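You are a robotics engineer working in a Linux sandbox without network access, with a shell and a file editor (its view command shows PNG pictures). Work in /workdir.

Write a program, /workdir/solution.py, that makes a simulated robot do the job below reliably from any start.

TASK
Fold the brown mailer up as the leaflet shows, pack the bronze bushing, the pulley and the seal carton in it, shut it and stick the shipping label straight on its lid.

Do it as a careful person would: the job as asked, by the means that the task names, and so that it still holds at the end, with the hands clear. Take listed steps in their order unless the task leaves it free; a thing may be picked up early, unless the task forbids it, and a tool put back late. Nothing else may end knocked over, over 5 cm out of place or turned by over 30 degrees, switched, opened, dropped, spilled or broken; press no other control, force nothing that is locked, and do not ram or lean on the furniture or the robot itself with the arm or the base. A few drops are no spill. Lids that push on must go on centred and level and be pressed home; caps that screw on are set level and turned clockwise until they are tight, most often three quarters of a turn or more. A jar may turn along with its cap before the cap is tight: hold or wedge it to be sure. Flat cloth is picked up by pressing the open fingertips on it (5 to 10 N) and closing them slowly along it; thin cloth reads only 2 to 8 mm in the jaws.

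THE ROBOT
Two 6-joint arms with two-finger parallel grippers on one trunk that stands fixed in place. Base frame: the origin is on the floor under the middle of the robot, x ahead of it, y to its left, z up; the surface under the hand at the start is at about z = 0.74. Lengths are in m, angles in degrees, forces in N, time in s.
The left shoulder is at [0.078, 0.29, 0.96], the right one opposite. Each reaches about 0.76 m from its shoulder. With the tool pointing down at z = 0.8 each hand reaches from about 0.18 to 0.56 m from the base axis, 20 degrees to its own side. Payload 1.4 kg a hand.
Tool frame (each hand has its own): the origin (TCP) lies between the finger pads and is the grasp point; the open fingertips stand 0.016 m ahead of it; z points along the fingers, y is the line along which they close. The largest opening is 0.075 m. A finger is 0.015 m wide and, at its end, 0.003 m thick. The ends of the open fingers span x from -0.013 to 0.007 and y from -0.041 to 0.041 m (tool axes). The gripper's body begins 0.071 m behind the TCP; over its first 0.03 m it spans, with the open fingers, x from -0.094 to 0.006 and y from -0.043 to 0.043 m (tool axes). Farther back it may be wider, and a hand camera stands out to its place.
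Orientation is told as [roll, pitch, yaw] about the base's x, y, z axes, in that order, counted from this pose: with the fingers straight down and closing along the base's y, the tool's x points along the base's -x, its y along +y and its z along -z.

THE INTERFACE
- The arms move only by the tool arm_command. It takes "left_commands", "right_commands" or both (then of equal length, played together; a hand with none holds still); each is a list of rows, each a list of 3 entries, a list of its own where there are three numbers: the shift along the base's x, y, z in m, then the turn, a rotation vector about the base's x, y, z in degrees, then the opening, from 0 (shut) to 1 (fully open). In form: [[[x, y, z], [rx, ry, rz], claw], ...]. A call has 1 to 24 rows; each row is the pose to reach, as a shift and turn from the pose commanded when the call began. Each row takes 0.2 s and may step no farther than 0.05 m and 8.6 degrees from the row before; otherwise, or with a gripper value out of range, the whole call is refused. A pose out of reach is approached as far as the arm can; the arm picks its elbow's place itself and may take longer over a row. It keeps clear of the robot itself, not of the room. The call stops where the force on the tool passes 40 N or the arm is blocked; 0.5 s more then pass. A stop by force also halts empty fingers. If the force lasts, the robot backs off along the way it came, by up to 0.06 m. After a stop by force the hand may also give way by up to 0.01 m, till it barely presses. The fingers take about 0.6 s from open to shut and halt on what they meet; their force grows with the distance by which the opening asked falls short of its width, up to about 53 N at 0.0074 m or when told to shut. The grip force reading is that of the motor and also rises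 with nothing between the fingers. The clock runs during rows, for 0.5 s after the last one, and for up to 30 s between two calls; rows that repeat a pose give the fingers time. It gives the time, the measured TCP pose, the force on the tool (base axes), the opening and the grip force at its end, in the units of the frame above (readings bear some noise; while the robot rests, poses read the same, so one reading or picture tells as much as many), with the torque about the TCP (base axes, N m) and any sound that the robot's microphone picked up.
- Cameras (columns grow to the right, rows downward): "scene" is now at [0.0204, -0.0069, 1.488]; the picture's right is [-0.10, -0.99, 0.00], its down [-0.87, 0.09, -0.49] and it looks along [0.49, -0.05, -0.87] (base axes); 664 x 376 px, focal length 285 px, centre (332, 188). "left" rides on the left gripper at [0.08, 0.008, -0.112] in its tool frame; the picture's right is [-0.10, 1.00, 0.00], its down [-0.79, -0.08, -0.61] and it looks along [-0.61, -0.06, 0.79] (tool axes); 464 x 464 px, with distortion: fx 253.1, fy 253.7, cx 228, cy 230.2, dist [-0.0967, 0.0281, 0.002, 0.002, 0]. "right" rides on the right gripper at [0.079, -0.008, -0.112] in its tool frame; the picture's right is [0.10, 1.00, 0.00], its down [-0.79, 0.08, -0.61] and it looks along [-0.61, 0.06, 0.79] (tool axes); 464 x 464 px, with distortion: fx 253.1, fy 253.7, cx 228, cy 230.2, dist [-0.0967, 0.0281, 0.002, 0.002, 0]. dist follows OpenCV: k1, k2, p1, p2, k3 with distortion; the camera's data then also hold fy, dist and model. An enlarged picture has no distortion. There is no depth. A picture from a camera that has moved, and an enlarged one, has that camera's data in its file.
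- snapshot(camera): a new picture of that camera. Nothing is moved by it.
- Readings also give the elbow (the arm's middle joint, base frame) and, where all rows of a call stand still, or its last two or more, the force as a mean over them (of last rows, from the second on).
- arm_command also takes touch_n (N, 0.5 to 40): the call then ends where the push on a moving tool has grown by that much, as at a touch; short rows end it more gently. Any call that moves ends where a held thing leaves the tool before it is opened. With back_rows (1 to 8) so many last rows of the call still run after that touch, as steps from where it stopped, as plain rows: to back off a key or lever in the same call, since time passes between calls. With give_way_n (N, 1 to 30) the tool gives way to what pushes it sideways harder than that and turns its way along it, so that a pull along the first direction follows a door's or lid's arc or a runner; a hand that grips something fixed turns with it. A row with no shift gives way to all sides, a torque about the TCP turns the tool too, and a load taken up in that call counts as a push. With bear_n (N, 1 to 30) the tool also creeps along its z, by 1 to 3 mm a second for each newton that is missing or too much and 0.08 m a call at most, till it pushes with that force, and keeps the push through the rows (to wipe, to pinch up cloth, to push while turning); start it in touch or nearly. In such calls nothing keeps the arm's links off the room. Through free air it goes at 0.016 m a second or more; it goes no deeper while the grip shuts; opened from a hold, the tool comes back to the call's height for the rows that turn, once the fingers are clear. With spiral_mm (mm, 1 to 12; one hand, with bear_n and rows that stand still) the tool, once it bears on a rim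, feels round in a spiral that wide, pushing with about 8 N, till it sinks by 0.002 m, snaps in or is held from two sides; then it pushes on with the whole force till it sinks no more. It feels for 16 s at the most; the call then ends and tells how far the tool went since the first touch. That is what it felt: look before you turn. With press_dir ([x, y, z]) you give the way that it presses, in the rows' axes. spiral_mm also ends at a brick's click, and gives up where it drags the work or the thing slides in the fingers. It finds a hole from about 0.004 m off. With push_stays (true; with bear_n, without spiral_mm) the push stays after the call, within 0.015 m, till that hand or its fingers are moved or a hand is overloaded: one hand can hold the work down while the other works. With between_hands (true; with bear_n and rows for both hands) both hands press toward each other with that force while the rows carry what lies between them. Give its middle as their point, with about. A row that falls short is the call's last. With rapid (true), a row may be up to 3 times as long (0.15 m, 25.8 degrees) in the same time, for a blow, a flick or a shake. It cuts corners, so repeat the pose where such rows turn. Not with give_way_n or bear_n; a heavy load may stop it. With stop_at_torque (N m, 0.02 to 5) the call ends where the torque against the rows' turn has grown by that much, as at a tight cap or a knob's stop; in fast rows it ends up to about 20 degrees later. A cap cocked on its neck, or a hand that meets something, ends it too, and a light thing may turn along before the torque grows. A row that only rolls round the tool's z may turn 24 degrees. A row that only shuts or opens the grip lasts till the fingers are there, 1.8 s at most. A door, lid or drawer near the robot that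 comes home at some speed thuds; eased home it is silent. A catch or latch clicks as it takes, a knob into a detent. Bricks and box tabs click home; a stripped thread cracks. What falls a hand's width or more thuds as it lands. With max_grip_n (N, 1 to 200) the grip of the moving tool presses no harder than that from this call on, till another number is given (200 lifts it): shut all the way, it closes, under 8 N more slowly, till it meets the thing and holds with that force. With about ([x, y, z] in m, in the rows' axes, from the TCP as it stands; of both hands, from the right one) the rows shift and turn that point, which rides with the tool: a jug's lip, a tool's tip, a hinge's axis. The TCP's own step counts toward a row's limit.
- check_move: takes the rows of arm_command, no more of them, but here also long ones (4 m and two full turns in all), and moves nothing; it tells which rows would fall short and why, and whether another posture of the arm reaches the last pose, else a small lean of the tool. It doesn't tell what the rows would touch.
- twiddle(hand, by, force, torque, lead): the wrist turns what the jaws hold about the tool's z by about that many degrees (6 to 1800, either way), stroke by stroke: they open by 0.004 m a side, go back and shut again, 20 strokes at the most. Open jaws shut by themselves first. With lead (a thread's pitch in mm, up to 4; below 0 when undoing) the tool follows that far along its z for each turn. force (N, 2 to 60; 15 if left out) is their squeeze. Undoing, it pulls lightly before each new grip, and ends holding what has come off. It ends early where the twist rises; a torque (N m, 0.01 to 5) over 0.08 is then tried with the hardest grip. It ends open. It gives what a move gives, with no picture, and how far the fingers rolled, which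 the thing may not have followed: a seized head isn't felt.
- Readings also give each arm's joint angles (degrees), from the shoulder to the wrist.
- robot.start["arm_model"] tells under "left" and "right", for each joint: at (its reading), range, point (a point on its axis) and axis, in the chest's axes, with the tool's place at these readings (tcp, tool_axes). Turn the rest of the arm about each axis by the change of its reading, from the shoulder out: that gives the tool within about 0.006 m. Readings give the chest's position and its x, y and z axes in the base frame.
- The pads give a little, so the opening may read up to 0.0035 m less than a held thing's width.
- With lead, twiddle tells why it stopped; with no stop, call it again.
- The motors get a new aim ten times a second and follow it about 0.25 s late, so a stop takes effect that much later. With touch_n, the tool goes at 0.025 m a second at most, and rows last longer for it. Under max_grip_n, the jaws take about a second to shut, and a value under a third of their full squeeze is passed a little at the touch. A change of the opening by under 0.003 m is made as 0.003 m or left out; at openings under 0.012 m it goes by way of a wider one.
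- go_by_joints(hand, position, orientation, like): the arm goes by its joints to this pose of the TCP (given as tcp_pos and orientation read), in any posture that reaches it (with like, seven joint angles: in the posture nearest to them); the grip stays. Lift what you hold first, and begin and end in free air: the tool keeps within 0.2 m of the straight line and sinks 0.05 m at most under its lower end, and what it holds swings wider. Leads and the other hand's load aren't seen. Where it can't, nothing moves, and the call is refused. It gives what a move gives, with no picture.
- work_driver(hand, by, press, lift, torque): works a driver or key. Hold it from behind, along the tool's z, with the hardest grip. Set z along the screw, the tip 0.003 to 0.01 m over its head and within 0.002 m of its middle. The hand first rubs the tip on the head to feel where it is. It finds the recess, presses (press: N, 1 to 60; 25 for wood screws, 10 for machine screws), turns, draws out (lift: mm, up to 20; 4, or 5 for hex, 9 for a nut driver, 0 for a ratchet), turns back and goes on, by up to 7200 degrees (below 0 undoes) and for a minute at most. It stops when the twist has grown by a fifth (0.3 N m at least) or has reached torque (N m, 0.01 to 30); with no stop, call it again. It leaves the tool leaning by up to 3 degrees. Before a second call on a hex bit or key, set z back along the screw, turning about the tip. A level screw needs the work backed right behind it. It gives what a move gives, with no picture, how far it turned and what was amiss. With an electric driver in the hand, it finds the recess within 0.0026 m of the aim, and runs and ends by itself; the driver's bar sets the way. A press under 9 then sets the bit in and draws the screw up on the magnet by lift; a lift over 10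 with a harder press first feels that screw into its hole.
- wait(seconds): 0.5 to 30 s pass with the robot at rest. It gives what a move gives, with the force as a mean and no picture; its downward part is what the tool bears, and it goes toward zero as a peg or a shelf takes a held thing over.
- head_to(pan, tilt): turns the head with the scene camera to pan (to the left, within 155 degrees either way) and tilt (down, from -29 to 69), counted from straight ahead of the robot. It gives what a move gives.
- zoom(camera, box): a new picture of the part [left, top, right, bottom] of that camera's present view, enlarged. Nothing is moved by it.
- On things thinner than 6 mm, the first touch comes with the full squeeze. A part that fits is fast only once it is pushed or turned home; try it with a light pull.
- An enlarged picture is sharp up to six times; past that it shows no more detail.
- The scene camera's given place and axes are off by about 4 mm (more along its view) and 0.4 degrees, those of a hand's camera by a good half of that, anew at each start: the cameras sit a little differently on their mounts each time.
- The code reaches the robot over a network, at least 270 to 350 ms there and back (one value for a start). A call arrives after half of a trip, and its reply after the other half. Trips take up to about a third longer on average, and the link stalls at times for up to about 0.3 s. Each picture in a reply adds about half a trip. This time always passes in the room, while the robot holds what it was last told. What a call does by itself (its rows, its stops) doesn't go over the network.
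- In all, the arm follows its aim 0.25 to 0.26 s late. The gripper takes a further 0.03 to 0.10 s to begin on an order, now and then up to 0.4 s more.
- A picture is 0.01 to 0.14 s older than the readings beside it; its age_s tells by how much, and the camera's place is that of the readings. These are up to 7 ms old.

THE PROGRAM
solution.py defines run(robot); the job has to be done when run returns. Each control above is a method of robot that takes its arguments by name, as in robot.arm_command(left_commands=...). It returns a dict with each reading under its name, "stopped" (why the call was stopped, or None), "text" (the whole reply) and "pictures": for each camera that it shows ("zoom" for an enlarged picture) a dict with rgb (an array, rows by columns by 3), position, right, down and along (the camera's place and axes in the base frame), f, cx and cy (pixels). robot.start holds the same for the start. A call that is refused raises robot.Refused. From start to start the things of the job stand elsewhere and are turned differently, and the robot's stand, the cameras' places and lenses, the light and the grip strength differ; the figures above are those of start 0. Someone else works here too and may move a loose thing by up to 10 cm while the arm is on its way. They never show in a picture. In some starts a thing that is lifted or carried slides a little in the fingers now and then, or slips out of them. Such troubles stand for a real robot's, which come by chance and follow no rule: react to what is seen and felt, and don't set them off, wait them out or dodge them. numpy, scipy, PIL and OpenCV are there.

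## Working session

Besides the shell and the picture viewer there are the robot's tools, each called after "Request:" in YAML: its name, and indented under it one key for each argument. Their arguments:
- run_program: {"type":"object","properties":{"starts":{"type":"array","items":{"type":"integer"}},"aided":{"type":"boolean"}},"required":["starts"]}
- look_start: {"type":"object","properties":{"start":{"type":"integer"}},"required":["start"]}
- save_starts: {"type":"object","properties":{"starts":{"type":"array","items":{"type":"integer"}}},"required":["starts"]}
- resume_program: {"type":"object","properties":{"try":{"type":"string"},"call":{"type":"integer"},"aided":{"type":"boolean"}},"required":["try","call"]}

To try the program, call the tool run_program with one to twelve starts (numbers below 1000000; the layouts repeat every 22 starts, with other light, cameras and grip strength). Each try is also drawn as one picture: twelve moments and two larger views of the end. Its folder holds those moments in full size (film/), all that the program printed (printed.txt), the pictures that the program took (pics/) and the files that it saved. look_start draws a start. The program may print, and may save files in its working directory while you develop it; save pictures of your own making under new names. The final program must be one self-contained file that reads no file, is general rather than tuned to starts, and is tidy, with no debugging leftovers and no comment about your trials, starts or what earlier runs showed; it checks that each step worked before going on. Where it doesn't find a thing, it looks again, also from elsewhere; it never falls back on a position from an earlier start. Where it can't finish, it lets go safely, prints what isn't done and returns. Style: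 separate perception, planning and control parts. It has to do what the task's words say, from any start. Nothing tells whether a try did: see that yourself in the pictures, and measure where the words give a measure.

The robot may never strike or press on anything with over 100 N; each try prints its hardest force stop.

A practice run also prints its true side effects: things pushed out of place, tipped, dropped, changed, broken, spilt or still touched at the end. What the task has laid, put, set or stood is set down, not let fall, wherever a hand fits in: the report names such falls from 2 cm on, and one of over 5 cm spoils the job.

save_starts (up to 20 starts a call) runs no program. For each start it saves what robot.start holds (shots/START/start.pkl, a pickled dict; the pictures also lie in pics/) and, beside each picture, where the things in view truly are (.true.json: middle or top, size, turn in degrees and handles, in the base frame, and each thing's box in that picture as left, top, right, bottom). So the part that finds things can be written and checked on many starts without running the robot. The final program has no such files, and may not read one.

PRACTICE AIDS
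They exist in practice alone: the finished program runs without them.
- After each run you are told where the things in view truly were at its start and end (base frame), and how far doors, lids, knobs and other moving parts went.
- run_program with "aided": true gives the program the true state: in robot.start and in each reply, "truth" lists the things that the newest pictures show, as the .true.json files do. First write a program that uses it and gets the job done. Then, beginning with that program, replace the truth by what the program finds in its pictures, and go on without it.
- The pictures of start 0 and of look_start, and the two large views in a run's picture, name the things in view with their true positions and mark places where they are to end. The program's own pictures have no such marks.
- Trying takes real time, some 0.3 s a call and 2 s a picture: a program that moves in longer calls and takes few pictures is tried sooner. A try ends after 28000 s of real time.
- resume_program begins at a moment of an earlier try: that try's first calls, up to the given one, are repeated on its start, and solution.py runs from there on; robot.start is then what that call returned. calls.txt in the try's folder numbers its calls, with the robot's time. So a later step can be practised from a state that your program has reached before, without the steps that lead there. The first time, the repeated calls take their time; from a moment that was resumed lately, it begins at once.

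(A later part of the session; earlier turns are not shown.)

```bash
cd /workdir && wc -l src/*.py
```

```text
   251 src/10_base.py
   171 src/20_arm.py
   180 src/30_belief.py
   199 src/35_edges.py
   138 src/37_shape.py
   114 src/40_things.py
   289 src/50_rig.py
   140 src/55_eyes.py
   193 src/60_plans.py
   233 src/62_strokes.py
   438 src/64_folds.py
   131 src/66_hands.py
   565 src/70_steps.py
  3042 total
```

```bash
cd /workdir && cat src/60_plans.py
```

```text
# ======================================================================================
# Planning: where the work is done
# ======================================================================================


def rest_aim(hand):
    """Out of the scene camera's way."""
    side = CHAINS[hand].side
    return Aim(np.array([0.26, 0.50 * side, 0.96]), turn(UP, 20 * side) @ DOWN, 0.0)


def ready_aim(hand, width=0.0):
    return Aim(np.array([0.30, 0.32 * CHAINS[hand].side, 0.95]), DOWN, width)


def leaning(toward, lean, camera_side):
    """Axes of a tool whose wrist leans from the vertical toward a level direction."""
    level = unit([toward[0], toward[1], 0])
    return turn(np.cross(UP, level), lean) @ tool_axes(-UP, unit([camera_side[0], camera_side[1], 0]))


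def room_to_body(balls):
    """How far balls keep from the plate on which the arms stand."""
    return np.maximum(balls[..., 0] - 0.18, balls[..., 2] - 0.895) - balls[..., 3]


def free_sweep(arm, start, end, other_balls, table):
    """Whether an arm keeps off the robot and off whatever may stand on the table between two postures."""
    for joints in np.linspace(start, end, 8):
        balls = arm.chain.balls(joints, 0.0)
        floor = TABLE_Z + np.where(balls[:, 1] < -0.04, 0.11, 0.05)
        if ((balls[:, 2] - balls[:, 3] < floor).any() or balls[:, 0].max() > table.back - 0.06
                or gap_between(balls, other_balls) < 0.05 or room_to_body(balls[:-12]).min() < 0.015):
            return False
    return True


def calibration_aims(arm, other_arm, mailer, table, count):
    """Poses from which a hand's camera sees the flat blank, with the joints set as differently as may be."""
    random, options = np.random.default_rng(0), []
    other_balls = other_arm.chain.balls(other_arm.joints, other_arm.width)
    for _ in range(600):
        axes = leaning(random.normal(size=2), random.uniform(0, 55), random.normal(size=2))
        gaze = axes @ [-0.61, 0, 0.79]
        tip = mailer.at(0, 25, 0) - random.uniform(0.22, 0.36) * gaze + axes @ (FINGERTIP - HAND_CAMERA)
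        joints = arm.joints_for(tip, axes) if gaze[2] < -0.6 and tip[2] > TABLE_Z + 0.06 else None
        if joints is not None and arm.chain.margin(joints) > 8 and free_sweep(arm, arm.joints, joints, other_balls, table):
            options.append((joints, Aim(tip, axes)))
    visited, aims = [arm.joints], []
    while options and len(aims) < count:
        novelty = [min(np.linalg.norm((joints - seen) * [1, 1, 1, 1, 1.5, 0.5]) for seen in visited) for joints, _ in options]
        joints, aim = options.pop(int(np.argmax(novelty)))
        if free_sweep(arm, visited[-1], joints, other_balls, table):
            visited.append(joints)
            aims.append(aim)
    return aims


class Stand(NamedTuple):
    """Where the mailer stands: the middle of its bottom, and its yaw."""
    x: float
    y: float
    yaw: float

    def at(self, points):
        """The places of points given in the mailer's frame."""
        return np.array(points) @ turn(UP, self.yaw).T + [self.x, self.y, TABLE_Z]

    def holds(self, mailer, shift, degrees):
        return np.hypot(*(mailer.origin[:2] - self[:2])) < shift and abs(wrap(mailer.yaw - self.yaw)) < degrees

    @staticmethod
    def of(mailer):
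        return Stand(*mailer.origin[:2], mailer.yaw)


def room_for_blank(stand, belief):
    """How far the flat blank would keep from the label feeder and from what stands at the back."""
    rim, label = stand.at(RIM_POINT[::3]), belief.things[LABEL]
    beside = np.abs((rim - label.at(FEEDER_MIDDLE)) @ turn(UP, label.yaw))[:, :2] - 0.06
    return min(np.where(beside.max(1) > 0, np.linalg.norm(np.maximum(beside, 0), axis=1), beside.max(1)).min(),
               belief.table.back - rim[:, 0].max() + 0.01)


def stand_for_walls(belief):
    """Turned so that one hand gets under the lid from the side while the other holds the bottom."""
    x = min(max(0.39, belief.table.front + 0.075), belief.table.back - 0.285)
    stands = [Stand(x, y, -60) for y in np.arange(0.05, 0.16, 0.01)]
    return max(stands, key=lambda stand: min(room_for_blank(stand, belief), 0.03))


def stand_for_sides(belief):
    """Square to the robot, with room for the right hand between the mailer and the feeder."""
    return Stand(max(SX, belief.table.front + 0.045), 0.135, -90)


SX = 0.40


def stand_for_lid(belief):
    """Within the reach of both hands from above."""
    return Stand(max(0.395, belief.table.front + 0.055), 0.03, -90)


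TURNING_POINT = np.array([0.0, 0.035, 0.0])  # the middle of the flat blank's outline


def stands_along(corners, step=15.0):
    """Stands on the way through corners (x, y of the turning point, yaw), at most a step of yaw or 2 mm a degree apart."""
    poses = [corners[0]]
    for a, b in zip(corners, corners[1:]):
        count = int(np.ceil(max(abs(b[2] - a[2]), np.hypot(*(b - a)[:2]) / (2 * MM)) / step - 1e-6))
        poses += list(np.linspace(a, b, count + 1)[1:])
    return [Stand(*(pose[:2] - turn(UP, pose[2])[:2] @ TURNING_POINT), pose[2]) for pose in poses]


def drag_route(belief, goal):
    """The corners of a way along which the flat blank can be dragged and turned to a stand."""
    mailer = belief.mailer()
    start, end = Stand.of(mailer).at(TURNING_POINT)[:2], goal.at(TURNING_POINT)[:2]
    need = min(room_for_blank(Stand.of(mailer), belief), room_for_blank(goal, belief), 0.025) - 0.003
    swing, routes = wrap(goal.yaw - mailer.yaw), []
    for yaw in (mailer.yaw + swing, mailer.yaw + swing - 360 * np.sign(swing)):
        first, last = np.r_[start, mailer.yaw], np.r_[end, yaw]
        routes.append([first, last])
        for pivot in [(end[0] + x, y) for x in (-0.04, -0.02, 0.0, 0.04) for y in np.arange(0.0, 0.24, 0.03)]:
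            before, after = np.r_[pivot, mailer.yaw], np.r_[pivot, yaw]
            routes += [[first, before, last], [first, after, last], [first, before, after, last]]

    def cost(route):
        stands = stands_along(route)
        room = min(room_for_blank(stand, belief) for stand in stands)
        return len(stands) + 2 * len(route) + 2000 * max(need - room, 0)

    return min(routes, key=cost)


def work_zone(belief, route):
    """Places on the table that the mailer or the fingers will pass over."""
    blank = np.vstack([RIM_POINT[::3], 0.6 * RIM_POINT[::6]])
    walls, sides = stand_for_walls(belief), stand_for_sides(belief)
    return np.vstack([stand.at(blank) for stand in stands_along(route)] + [
        sides.at(blank[blank[:, 1] < 0.12]),
        walls.at([(-0.13, y, 0) for y in (0.1, 0.16, 0.22, 0.27)]),
        sides.at([(-0.27, y, 0) for y in (-0.04, 0.0, 0.04)]),
    ])


def room_from(zone, place):
    return np.linalg.norm((zone - place)[:, :2], axis=1).min()


def parking_places(belief, zone, name):
    """Bare places outside the work zone where a part can wait, the best first."""
    others = np.array([sighting.place for key, sighting in belief.things.items() if key != name])

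    def cost(place):
        reach = np.hypot(*(place - CHAINS["left"].base)[:2])
        return (max(0.065 - room_from(zone, place), 0) * 30 + max(0.08 - room_from(others, place), 0) * 40
                + max(abs(reach - 0.41) - 0.07, 0) * 6 - min(room_from(zone, place), 0.12))

    table = belief.table
    places = [np.array([x, y, TABLE_Z]) for x in np.arange(table.front + 0.05, table.back - 0.07, 0.015) for y in np.arange(0.25, 0.6, 0.015)]
    return sorted(filter(table.is_bare, places), key=cost)


def drag_paths(aims, shift, swing, force):
    """Aims with which two fingertips pressed on the card turn it about their middle and shift it."""
    middle = np.mean([aim.tip for aim in aims.values()], axis=0)
    shares = np.linspace(0, 1, max(3, int(abs(swing) / 10) + 2))
    paths = {}
    for hand, aim in aims.items():
        tips = np.array([middle + share * shift + turn(UP, share * swing) @ (aim.tip - middle) for share in shares])
        drags = np.gradient(tips, axis=0)
        drags = 0.55 * force * drags / np.maximum(np.linalg.norm(drags, axis=1), 2 * MM)[:, None]
        paths[hand] = [
            Aim(tip, turn(UP, share * swing) @ aim.axes, 0.0, drag - force * UP)
            for share, tip, drag in zip(shares, tips, drags)
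        ]
    return paths


def drag_grips(pivot, shift, swing):
    """Where and how the two fingertips are set on the flat blank for a drag."""
    across = turn(UP, -swing / 2) @ [0, 0.1, 0]
    aims = {"left": Aim(pivot + across, DOWN), "right": Aim(pivot - across, DOWN)}
    for hand, path in drag_paths(aims, shift, swing, 0.0).items():
        to_base = CHAINS[hand].base - np.array([aim.tip for aim in path])
        lean = np.interp(np.linalg.norm(to_base, axis=1).max(), [0.40, 0.62], [12, 42])
        aims[hand] = Aim(aims[hand].tip, turn(UP, -swing / 2) @ leaning(to_base.mean(0), lean, to_base.mean(0)), 0.0)
    return aims
```

```bash
cd /workdir && cat src/70_steps.py
```

```text
# ======================================================================================
# The job, step by step
# ======================================================================================


class Job:
    def __init__(self, robot):
        self.belief = Belief()
        self.rig = Rig(robot, self.belief)
        self.eyes = Eyes(self.rig, self.belief)
        self.planner = Planner(self.rig.arms, self.belief)
        self.hands = Hands(self.rig, self.planner)
        self.label_grip = None  # how the right hand holds the label, once it does

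    def steps(self):
        return [
            ("finding the mailer, the parts and the label", self.get_bearings),
            ("laying out the blank", self.lay_out),
            ("folding the front and back walls", self.fold_walls),
            ("folding the ears", self.fold_ears),
            ("rolling the side walls", self.roll_sides),
            ("folding the tuck flap and the wings", self.fold_lid_flaps),
            ("packing the parts", self.pack),
            ("shutting the lid", self.shut),
            ("sticking the label on", self.label),
        ]

    @property
    def mailer(self):
        return self.belief.mailer()

    def achieve(self, goal, done, action, *arguments, tries=3):
        """Repeat an action, with a look at the mailer after it, till its goal is met."""
        for _ in range(tries):
            if done():
                return
            try:
                action(*arguments)
                self.hands.retire()
            except Failure as trouble:
                print(f"Trouble with {goal}: {trouble}")
                self.hands.recover()
            self.planner.target = None
            self.eyes.look()
        if not done():
            raise Failure(f"{goal} did not come right")

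    def fold(self, crease, least, action, *arguments):
        self.achieve(f"the {crease}", lambda: self.mailer.angles[crease] > least, action, *arguments)

    def confirm(self, planned):
        """Make sure, with a hand about to touch it, that the mailer lies where the plan has it."""
        self.eyes.glance()
        if not Stand.of(planned).holds(self.mailer, 0.008, 4):
            raise Failure("the mailer has been moved")

    # ---------------------------------------------------------------------- finding things

    def get_bearings(self):
        self.rig.swing({hand: [rest_aim(hand)] for hand in HANDS})
        self.eyes.find_flat_blank()
        for hand in HANDS:
            self.calibrate(hand)
        self.belief.fix_calibration()
        for name in (LABEL, *PARTS):
            self.eyes.find(name)
        self.eyes.look()

    def calibrate(self, hand):
        rig, colours = self.rig, []
        rig.swing({hand: [ready_aim(hand)]})
        for aim in calibration_aims(rig.arms[hand], rig.arms[other(hand)], self.mailer, self.belief.table, 9):
            try:
                rig.swing({hand: [aim]}, hold=3)
            except Stopped:
                rig.swing({hand: [ready_aim(hand)]}, hold=2)
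                rig.resync(hand)
                continue
            colours += filter(None, [self.eyes.calibrate_with(hand)])
            if len(colours) == 6:
                break
        rig.swing({hand: [ready_aim(hand), rest_aim(hand)]})
        if len(colours) < 3:
            raise Failure(f"the {hand} hand's camera does not find the mailer")
        self.belief.colours[hand] = Colours(*np.median(colours, axis=0))

    # ---------------------------------------------------------------------- moving the mailer

    def lay_out(self):
        goal = stand_for_walls(self.belief)
        zone = work_zone(self.belief, drag_route(self.belief, goal))
        for name in sorted(PARTS, key=lambda name: -room_from(zone, self.belief.things[name].place)):
            self.achieve(f"setting the {name} aside", lambda: self.is_aside(name, zone), self.set_aside, name, zone)
        self.drag_to(goal)

    def drag_to(self, goal):
        self.achieve("dragging the blank", lambda: goal.holds(self.mailer, 0.012, 4), self.drag_along, goal, tries=5)

    def drag_along(self, goal):
        for stand in stands_along(drag_route(self.belief, goal), 62)[1:]:
            self.drag(stand)
            if not stand.holds(self.mailer, 0.04, 20):
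                return

    def drag(self, goal, force=8.0):
        """Press two fingertips on the flat blank and lead it toward a stand."""
        rig, planned = self.rig, self.mailer

        def error():
            return goal.at(TURNING_POINT) - Stand.of(self.mailer).at(TURNING_POINT), wrap(goal.yaw - self.mailer.yaw)

        shift, swing = error()
        aims = drag_grips(planned.on_panel("bottom", *TURNING_POINT[:2] / MM, 1.4), shift, np.clip(1.3 * swing, -65, 65))
        for hand, aim in aims.items():
            self.hands.travel(hand, raised(aim, 0.06))
        self.confirm(planned)
        rig.move_together({hand: [raised(aim, 8 * MM)] for hand, aim in aims.items()}, hold=1)
        rig.move_together({hand: [aim, Aim(push=-force * UP)] for hand, aim in aims.items()}, step=5 * MM, hold=1)
        turned = 0.0
        for _ in range(3):
            shift, swing = error()
            swing = np.clip(swing, -70 - turned, 70 - turned)
            paths = drag_paths(aims, shift, swing, force)
            self.belief.expect_place(0.01, 3, goal[:2], goal.yaw)
            rig.move_together(paths, step=30 * MM, spin=8, hold=1)
            aims, turned = {hand: path[-1] for hand, path in paths.items()}, turned + swing
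            self.eyes.glance()
            if goal.holds(self.mailer, 0.008, 3) or not goal.holds(self.mailer, 0.06, 30) or abs(turned) > 65:
                break
        tips = {hand: arm.pose()[0] for hand, arm in rig.arms.items()}
        rig.move_together({hand: [Aim(tip, push=-force * UP), Aim(), Aim(tip + 0.07 * UP)] for hand, tip in tips.items()})

    def shift_to(self, stand, within=0.012):
        self.achieve("shifting the mailer", lambda: stand.holds(self.mailer, within, 4), self.shift, stand)

    def shift(self, stand):
        """Take the mailer by its front wall and slide it to a stand."""
        planned = self.mailer
        hand, aims = plan_shift(self.planner, planned, stand)
        self.hands.travel(hand, drawn_back(aims[0], 0.05))
        self.confirm(planned)
        self.rig.approach(hand, aims[0])
        self.hands.grip(hand, 15)
        self.belief.expect_place(0.01, 3, stand[:2], stand.yaw)
        if "front wall" in self.belief.springy:
            self.belief.expect({"front wall": 88})
        self.rig.move(hand, *[raised(aim, 4 * MM)._replace(width=0.0) for aim in aims], Aim(aims[-1].tip), hold=2)
        self.hands.release(hand)

    # ---------------------------------------------------------------------- folding

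    def held_stroke(self, hand, touches, spots, force, shapes=(), sequel=lambda last: []):
        """Hold the bottom down with the other hand at one of some spots. Returns the aims of a stroke."""
        planner, planned, holder = self.planner, self.mailer, other(hand)
        aims = sum(planner.stroke(hand, touches(planned), planner.idle(holder)), [])
        aim = planner.hold(holder, [planned.at(*spot, 2.8) for spot in spots], force,
                           [planned] + [planned.folded(folds) for folds in shapes], planner.swept(hand, aims + sequel(aims[-1])))
        self.hands.hover(holder, aim)
        self.confirm(planned)
        self.hands.hold_down(holder, aim, force)
        self.eyes.glance()
        return planner.stroke(hand, touches(self.mailer))

    def bend_up(self, crease):
        """Give a flat flap enough of a bend for a finger to get under it."""
        rig, planned, down = self.rig, self.mailer, -PINCH_FORCE * UP
        hand, pinch = plan_pinch(self.planner, planned, crease)
        self.hands.travel(hand, pinch.hovering())
        self.confirm(planned)
        pinch = pinch._replace(hinge=pinch.hinge + self.mailer.origin - planned.origin)
        wide = min(pinch.length + 0.014, JAW_SPAN)
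        inward = -pinch.outward * (wide - pinch.length) / 2
        rig.move(hand, pinch.aim(-3, wide, inward + 6 * MM * UP), hold=2)
        rig.settle(hand)
        rig.move(hand, pinch.aim(-3, wide, inward), Aim(push=down), step=3 * MM, hold=1)
        self.belief.expect({crease: 0.42 * (pinch.tilt - 6)})
        width = self.hands.grip(hand, 12, 0.02, down)
        inward = inward + pinch.outward * (wide - width) / 2
        if width < pinch.length - 0.012:
            raise Failure("the finger missed the flap's edge")
        lift = [pinch.aim(tilt, width, inward, down)._replace(width=None) for tilt in np.linspace(0, pinch.tilt, 6)]
        rig.move(hand, *lift, spin=8, hold=1, may_slip=1)
        tip, axes = rig.arms[hand].pose()
        parting = pinch.aim(pinch.tilt, wide).tip - pinch.aim(pinch.tilt, rig.arms[hand].width).tip
        rig.move(hand, Aim(tip + parting, axes, wide, down), step=3 * MM, hold=1, may_slip=2, max_grip_n=200)
        self.hands.gripping.discard(hand)
        rig.move(hand, *self.hands.ease(hand), pinch.leaving())

    def fold_walls(self):
        self.fold("tuck flap", 12, self.bend_up, "tuck flap")
        self.fold("front wall", 10, self.bend_up, "front wall")
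        self.fold("back wall", 74, self.raise_back_wall)
        self.fold("front wall", 74, self.raise_front_wall)

    def raise_back_wall(self):
        if self.mailer.angles["back wall"] < 25:
            self.drag_to(stand_for_walls(self.belief))
        spots = [(x, -24) for x in (-20, 0, 20)]
        phases = self.held_stroke("left", back_wall_touches, spots, 20, [{"back wall": 160, "lid": -58}])
        rest = {"back wall": 92, "lid": -23, "tuck flap": 20, "left back ear": -38, "right back ear": -40}
        self.raise_wall("left", "back wall", phases, rest, self.mailer.way(-0.07, 0, 0.01))

    def raise_front_wall(self):
        spots = itertools.product((-70, -58), (24, 31))
        shapes = [{"front wall": angle} for angle in (75, 100, 130)] + [{"front wall": 158, "left front ear": -75, "right front ear": -75}]
        phases = self.held_stroke("right", front_wall_touches, spots, 22, shapes)
        self.raise_wall("right", "front wall", phases, {"front wall": 96, "left front ear": -42, "right front ear": -42})

    def raise_wall(self, hand, wall, phases, rest, away=None):
        """Swing a wall up and press it far past upright, against its ears, till the crease has set."""
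        rig, mailer = self.rig, self.mailer
        entry, lift, swing, crease = phases
        self.hands.enter(hand, entry)
        self.belief.expect(rest)
        if lift:
            rig.move(hand, lift[0], step=8 * MM, hold=2)
            rig.move(hand, *lift[1:], step=9 * MM)
        offset = self.hands.follow(hand, swing)
        for aim, force in zip(crease, (12, 18, 20)):
            toward = unit(aim.push)
            offset = offset - toward * (offset @ toward)
            rig.move(hand, aim._replace(tip=aim.tip + offset, push=force * toward), step=8 * MM, hold=2)
        for force in (24, 28, 32):
            rig.wait(2)
            if fold_reached(mailer, wall, rig.arms[hand].pose()[0]) > 158:
                break
            rig.move(hand, Aim(push=force * toward), hold=1)
        rig.wait(6)
        self.hands.retrace(hand, swing + crease, away)
        self.hands.let_go(other(hand))

    def fold_ears(self):
        for side, end in itertools.product(HANDS, ("back", "front")):
            self.fold(f"{side} {end} ear", 80, self.fold_ear, side, end)

    def fold_ear(self, side, end):
        ear, wall = f"{side} {end} ear", end + " wall"
        self.shift_to(stand_for_sides(self.belief), 0.02)
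        self.achieve(f"easing the {wall}", lambda: self.mailer.angles[wall] < 85, self.nudge, side, end, 55, 48, 77)
        entry, fold = self.held_stroke(side, lambda mailer: ear_touches(mailer, side, end), far_spots(side), 15)
        self.hands.enter(side, entry)
        self.belief.expect({ear: 5, wall: None})
        self.hands.follow(side, fold, stride=3, limit=0.0, blocked=0.024)
        self.belief.expect({ear: 95, wall: 76})
        self.rig.wait(1)
        self.hands.retrace(side, fold[-7:])
        self.hands.let_go(other(side))

    def nudge(self, hand, end, x, height, goal):
        entry, push = self.held_stroke(hand, lambda mailer: nudge_touches(mailer, end, SIGN[hand] * x, height, goal), far_spots(hand), 12)
        self.hands.enter(hand, entry)
        self.belief.expect({end + " wall": goal})
        self.rig.move(hand, *push, step=5 * MM, hold=2)
        self.hands.press_to(hand, push[-1], unit(push[-1].push))
        self.hands.retrace(hand, entry[-1:] + push[:1])
        self.hands.let_go(other(hand))

    def set_wall_upright(self, end):
        if self.mailer.angles[end + " wall"] > 90:
            self.nudge("right", end, 55, 48, 86)
        else:
            self.nudge("right", end, *((82, 35, 95) if end == "back" else (35, 45, 91)))

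    def roll_sides(self):
        for side in ("right", "left"):
            self.achieve(f"the {side} side wall", lambda: self.is_rolled(side), self.roll, side)
        self.belief.hold_fast({"front wall": 90, "back wall": 90})

    def is_rolled(self, side):
        return side + " outer wall" not in self.belief.springy and self.mailer.angles[side + " outer wall"] > 80

    def roll(self, side):
        """Stand a side up, roll its end over the ears and push it down inside till its tabs click."""
        rig, hands, angles = self.rig, self.hands, self.mailer.angles
        self.shift_to(stand_for_sides(self.belief), 0.02)
        if angles[side + " outer wall"] > 35 and angles[side + " wall top"] + angles[side + " inner wall"] > 75:
            down, out = self.hook_again(side)
        else:
            down, out = self.hook(side)
        clicks = rig.clicks
        try:
            self.belief.expect({**rolled_side(side), **side_chain(side, 62, 57, 50)})
            hands.follow(side, down, stride=2, limit=0.0, step=5 * MM)
            self.latch(side, lambda: rig.clicks > clicks)
        finally:
            if rig.clicks > clicks:
                self.belief.hold_fast(rolled_side(side))
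        hands.open(side, 0.03)
        rig.move(side, *out, may_slip=3)
        hands.let_go(other(side))

    def hook(self, side):
        """Lift a side and press its end level over the ears. Returns the aims that take it down, and those out."""
        rig, hands = self.rig, self.hands
        if not self.is_rolled(other(side)):
            for end in ("back", "front"):
                self.achieve(f"righting the {end} wall", lambda: 83 < self.mailer.angles[end + " wall"] < 97, self.set_wall_upright, end)
        if self.mailer.angles[side + " outer wall"] < 8:
            self.fold(side + " inner wall", 9, self.bend_up, side + " inner wall")
            self.shift_to(stand_for_sides(self.belief), 0.02)
        entry, lift = self.held_stroke(side, lambda mailer: roll_touches(self.planner, mailer, side), far_spots(side), 16,
                                       sequel=lambda last: sum(roll_jaws(self.mailer, side, last), []))
        over, level, down, out = roll_jaws(self.mailer, side, lift[-1])
        hands.enter(side, entry)
        self.belief.expect(side_chain(side, 45, 10, 20))
        rig.move(side, lift[0], step=8 * MM, hold=1)
        hands.follow(side, lift[1:], stride=3, limit=0.0, step=12 * MM)
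        if self.rig.arms[side].pose()[0][2] < TABLE_Z + 0.06:
            raise Failure("the finger did not get under the side")
        rig.move(side, *over, hold=1, may_slip=3)
        hands.follow(side, level, step=4 * MM)
        return down, out

    def hook_again(self, side):
        _, (above,) = self.held_stroke(side, lambda mailer: astride_touches(self.planner, mailer, side), far_spots(side), 16,
                                       sequel=lambda last: sum(roll_jaws(self.mailer, side, last), []))
        first, *standing = rehook(self.mailer, side, above.axes)
        self.hands.enter(side, [drawn_back(first, 0.05), first])
        self.rig.move(side, *standing, step=6 * MM, hold=1, may_slip=3)
        _, _, down, out = roll_jaws(self.mailer, side, above)
        return down[1:], out

    def latch(self, hand, clicked):
        """Squeeze the foot of a doubled side wall, then take it higher up and push it down, till it clicks."""
        rig, hands, arm = self.rig, self.hands, self.rig.arms[hand]

        def sink(forces):
            for force in forces:
                if not clicked() and arm.pose()[0][2] > TABLE_Z + 0.011:
                    rig.move(hand, Aim(np.r_[arm.aim().tip[:2], arm.pose()[0][2] - 4 * MM], push=-force * UP), step=4 * MM, hold=1, may_slip=3)

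        sink((6, 10))
        hands.grip(hand, 25)
        for force in (11, 15, 18):
            hands.relax(hand)
            if clicked():
                return
            hands.open(hand, 0.02)
            rig.move(hand, Aim(np.r_[arm.pose()[0][:2], TABLE_Z + 0.026]), step=6 * MM, hold=1, may_slip=3)
            hands.grip(hand, force)
            sink((force + 3, force + 8, min(force + 13, 27)))
        hands.relax(hand)

    def hold_front_wall(self, hand, others):
        planned = self.mailer
        aim = plan_wall_hold(self.planner, planned, hand, others)
        self.hands.hover(hand, aim)
        self.confirm(planned)
        self.hands.holder = hand
        self.rig.approach(hand, aim._replace(push=NO_PUSH))
        self.hands.grip(hand, 30)
        self.rig.move(hand, Aim(push=aim.push), hold=1)
        self.eyes.glance()

    def fold_lid_flaps(self):
        self.fold("tuck flap", 60, self.twist, "left", plan_tuck, {"tuck flap": 71, "lid": -30})
        for side in HANDS:
            self.fold(side + " lid wing", 82, self.fold_wing, side)

    def twist(self, hand, plan, rest):
        """Take a flap of the lid in the jaws and bend it over while the other hand holds the box."""
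        self.shift_to(stand_for_lid(self.belief), 0.02)
        rig, planner, holder = self.rig, self.planner, other(hand)
        self.hold_front_wall(holder, planner.swept(hand, plan(planner, self.mailer, hand, planner.idle(holder))))
        coming, first, *bend, last = plan(planner, self.mailer, hand, None)
        self.hands.enter(hand, [coming._replace(width=0.04), first._replace(width=0.04)])
        self.belief.expect(rest)
        self.hands.grip(hand, 25)
        bend = [aim._replace(width=None) for aim in bend]
        rig.move(hand, *bend, spin=7, hold=5)
        rig.move(hand, *bend[-2:-4:-1], last._replace(width=None), spin=7, hold=1)
        self.hands.release(hand, 0.03)
        self.hands.release(holder)

    def fold_wing(self, side):
        planner, holder, wing = self.planner, other(side), side + " lid wing"
        self.fold(wing, 36, self.twist, side, plan_wing, {wing: 53, "lid": None})
        self.shift_to(stand_for_lid(self.belief), 0.02)
        self.hold_front_wall(holder, planner.swept(side, sum(planner.stroke(side, wing_touches(self.mailer, side), planner.idle(holder)), [])))
        entry, fold = planner.stroke(side, wing_touches(self.mailer, side))
        self.hands.enter(side, entry)
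        self.belief.expect({wing: 93, "lid": -35, "tuck flap": None})
        self.hands.follow(side, fold, stride=2, limit=0.008)
        self.hands.retrace(side, fold[-9:])
        self.hands.release(holder)

    # ---------------------------------------------------------------------- the parts

    def is_aside(self, name, zone):
        """Whether a part is out of the way and can be taken with a nearly upright hand."""
        place = self.belief.things[name].place
        return room_from(zone, place) > 0.045 and np.hypot(*(place - CHAINS["left"].base)[:2]) < 0.55

    def set_aside(self, name, zone):
        self.eyes.find(name)
        self.carry(name, parking_places(self.belief, zone, name)[:3], 0.03, 0.035)
        self.hands.retire()
        self.eyes.find(name)

    def pack(self):
        for name in PARTS:
            self.achieve(f"packing the {name}", lambda: is_packed(self.belief.things[name], self.mailer), self.pack_part, name, tries=4)

    def pack_part(self, name):
        if not is_packed(self.eyes.find(name), self.mailer):
            self.shift_to(stand_for_lid(self.belief), 0.025)
            self.carry(name, [self.mailer.at(SLOTS[name], y, 2.8) for y in (-8, -4, 0, 4, 8)], 0.004, 0.1)
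            self.hands.retire()
            self.eyes.find(name)

    def carry(self, name, places, opening, height):
        """Take a part with the left hand and set it down at one of some places, coming down from a height."""
        rig, hands, arm = self.rig, self.hands, self.rig.arms["left"]
        self.planner.target, planned, sighting = name, self.mailer, self.belief.things[name]
        take, put, width = plan_carry(self.planner, name, places, opening)
        hands.travel("left", drawn_back(take, 0.08)._replace(width=JAW_SPAN), hold=3)
        near = self.eyes.sight_from("left", name, sighting.place, 0.03)
        if near is None or np.linalg.norm(near.place - sighting.place) > 0.02 or name == CARTON and abs(sin(near.yaw - sighting.yaw)) > 0.25:
            raise Failure(f"the {name} has been moved")
        take = take._replace(tip=take.tip + near.place - sighting.place, width=JAW_SPAN)
        rig.approach("left", raised(take, 0.012))
        rig.move("left", raised(take, -3 * MM)._replace(push=-2 * UP), step=4 * MM, hold=2)
        rig.move("left", Aim(arm.pose()[0] + MM * UP))
        if abs(hands.grip("left", 10 if name == CARTON else 200) - width) > 9 * MM:
            raise Failure(f"the {name} is not square in the grip")
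        try:
            rig.move("left", Aim(take.tip + 0.01 * UP), Aim(take.tip + 0.035 * UP), step=10 * MM, hold=1)
            if abs(arm.width - width) > 5 * MM:
                raise Failure(f"the {name} is not square in the grip")
            hands.travel("left", self.above(put, height))
            if height > 0.05:
                self.confirm(planned)
            self.set_down(put, height, width)
        except Failure:
            if "left" in hands.gripping and arm.width > width - 0.01:
                hands.back_out("left")
                hands.travel("left", self.above(take, 0.035))
                self.set_down(take, 0.035, width)
            raise
        self.belief.things[name] = sighting._replace(place=min(places, key=lambda place: np.linalg.norm(place - put.tip)))

    @staticmethod
    def above(aim, height):
        """An aim some way up, half along the tool's lean, with the fingers left as they are."""
        slope = aim.axes[:, 2] * [0.5, 0.5, 1] / aim.axes[2, 2]
        return Aim(aim.tip + height * slope, aim.axes)

    def set_down(self, aim, height, width):
        rig = self.rig
        rig.approach("left", self.above(aim, 0.6 * height))
        if rig.arms["left"].width < width - 0.01:
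            raise Failure("the part has slipped out")
        rig.move("left", Aim(aim.tip + 0.01 * UP), hold=1)
        rig.move("left", Aim(aim.tip), step=4 * MM, hold=1, may_slip=1)
        self.hands.open("left", rig.arms["left"].width + (0.009 if height > 0.05 else 0.025))
        rig.move("left", self.above(aim, max(height, 0.05)))

    # ---------------------------------------------------------------------- the lid and the label

    def shut(self):
        self.achieve("the lid", lambda: self.mailer.angles["lid"] > 82 and "lid" not in self.belief.springy, self.shut_lid)

    def shut_lid(self):
        if self.mailer.angles["lid"] < 68:
            self.swing_lid_down()
            self.hands.retire()
            self.eyes.look(polish=False)
        if self.mailer.angles["lid"] > 62:
            self.press_lid()

    def swing_lid_down(self):
        rig, planned = self.rig, self.mailer
        hand, aims = plan_shut(self.planner, planned)
        self.hands.travel(hand, drawn_back(aims[0], 0.04))
        self.confirm(planned)
        rig.approach(hand, drawn_back(aims[0], 0.012))
        self.belief.expect({"lid": 78, "tuck flap": 100})
        rig.move(hand, *aims[:3], step=10 * MM, hold=1, may_slip=3)
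        self.hands.follow(hand, aims[3:], limit=0.0, step=8 * MM)
        rig.move(hand, Aim(), raised(Aim(aims[-1].tip), 8 * MM), hold=2, may_slip=3)
        rig.move(hand, raised(Aim(aims[-1].tip), 0.08), may_slip=3)

    def press_lid(self, hand="left"):
        entry, push = self.planner.stroke(hand, press_touches(self.mailer))
        self.hands.enter(hand, entry)
        self.hands.follow(hand, push, limit=0.0, step=5 * MM)
        self.rig.wait(2)
        felt = (self.rig.arms[hand].pose()[0][2] - TABLE_Z) / MM
        self.hands.let_go(hand)
        self.belief.expect({"lid": 88})
        self.hands.retire()
        self.eyes.look(polish=False)
        if felt < LID_TOP + 6 and self.mailer.angles["lid"] > 78:
            self.belief.hold_fast({"lid": 90, "tuck flap": 90, "left lid wing": 90, "right lid wing": 90})

    def label(self):
        self.achieve("taking the label", lambda: self.label_grip is not None, self.take_label)
        self.hands.travel("right", raised(laying(self.mailer, *self.label_grip)[0], 0.05))
        self.eyes.glance()
        self.lay_label(laying(self.mailer, *self.label_grip))
        self.dab_label()
        self.hands.retire()
        self.eyes.look()
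        goal = label_place(self.mailer)
        label = self.eyes.spot(LABEL, goal.place)
        if label.quality < 0.5 or abs(sin(label.yaw - goal.yaw)) > sin(6) or np.linalg.norm(label.place - goal.place) > 0.015:
            raise Failure("the label is not straight on the lid")

    def take_label(self):
        """Grip the edge that stands out of the feeder and peel the label off its liner."""
        rig, hands = self.rig, self.hands
        self.planner.target, label = LABEL, self.eyes.find(LABEL)
        take, grip = plan_label(self.planner, self.mailer)
        hands.travel("right", raised(drawn_back(take, 0.03), 0.05))
        if np.linalg.norm(self.eyes.spot(LABEL, label.place).place - label.place) > 0.01:
            raise Failure("the label has been moved")
        rig.move("right", drawn_back(take, 0.035), hold=2)
        rig.approach("right", take)
        hands.grip("right", 20)
        peeled = take.tip + turn(UP, label.yaw) @ [0, 0.019, 0.046]
        rig.move("right", Aim(peeled), Aim(peeled + 0.04 * UP), step=4 * MM, hold=1)
        hands.retire()
        if self.eyes.spot(LABEL, label.place, 0.03).quality > 0.6:
            raise Failure("the label has stayed in its feeder")
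        self.label_grip = grip

    def lay_label(self, aims):
        """Lay the label down from its far edge, hold it there and slip the fingers off."""
        rig, hands, mailer = self.rig, self.hands, self.mailer
        rig.approach("right", raised(aims[0], 8 * MM))
        for aim in aims:
            rig.move("right", aim, step=4 * MM, hold=2, may_slip=1)
        press = self.planner.hold("left", [mailer.at(LABEL_X + x, 22, LID_TOP) for x in (-20, -10, 0)], 6, [mailer], None)
        hands.hover("left", press)
        hands.hold_down("left", press, 6)
        rig.move("right", Aim(aims[-1].tip + 4 * MM * UP), may_slip=1)
        hands.open("right", 0.012)
        rig.move("right", *slipping_off(mailer, aims[-1]), step=6 * MM, hold=1)
        hands.let_go("left")
        hands.travel("left", rest_aim("left"))
        hands.retire()

    def dab_label(self):
        self.eyes.glance()
        aims = dabs(self.planner, self.mailer)
        self.hands.hover("left", aims[0])
        for aim in aims:
            self.rig.move("left", raised(aim, 0.012))
            self.rig.move("left", aim, Aim(push=-5 * UP), Aim(push=-5 * UP), Aim(push=-5 * UP), Aim(), raised(aim, 0.012), step=6 * MM)
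        self.hands.let_go("left")


def run(robot):
    job = Job(robot)
    steps = job.steps()
    for number, (_, step) in enumerate(steps):
        try:
            step()
        except Failure as trouble:
            job.hands.recover()
            print(f"Stopped: {trouble}. Not done: {', '.join(name for name, _ in steps[number:])}.")
            return
    print("The mailer is folded, packed, shut and labelled.")
```

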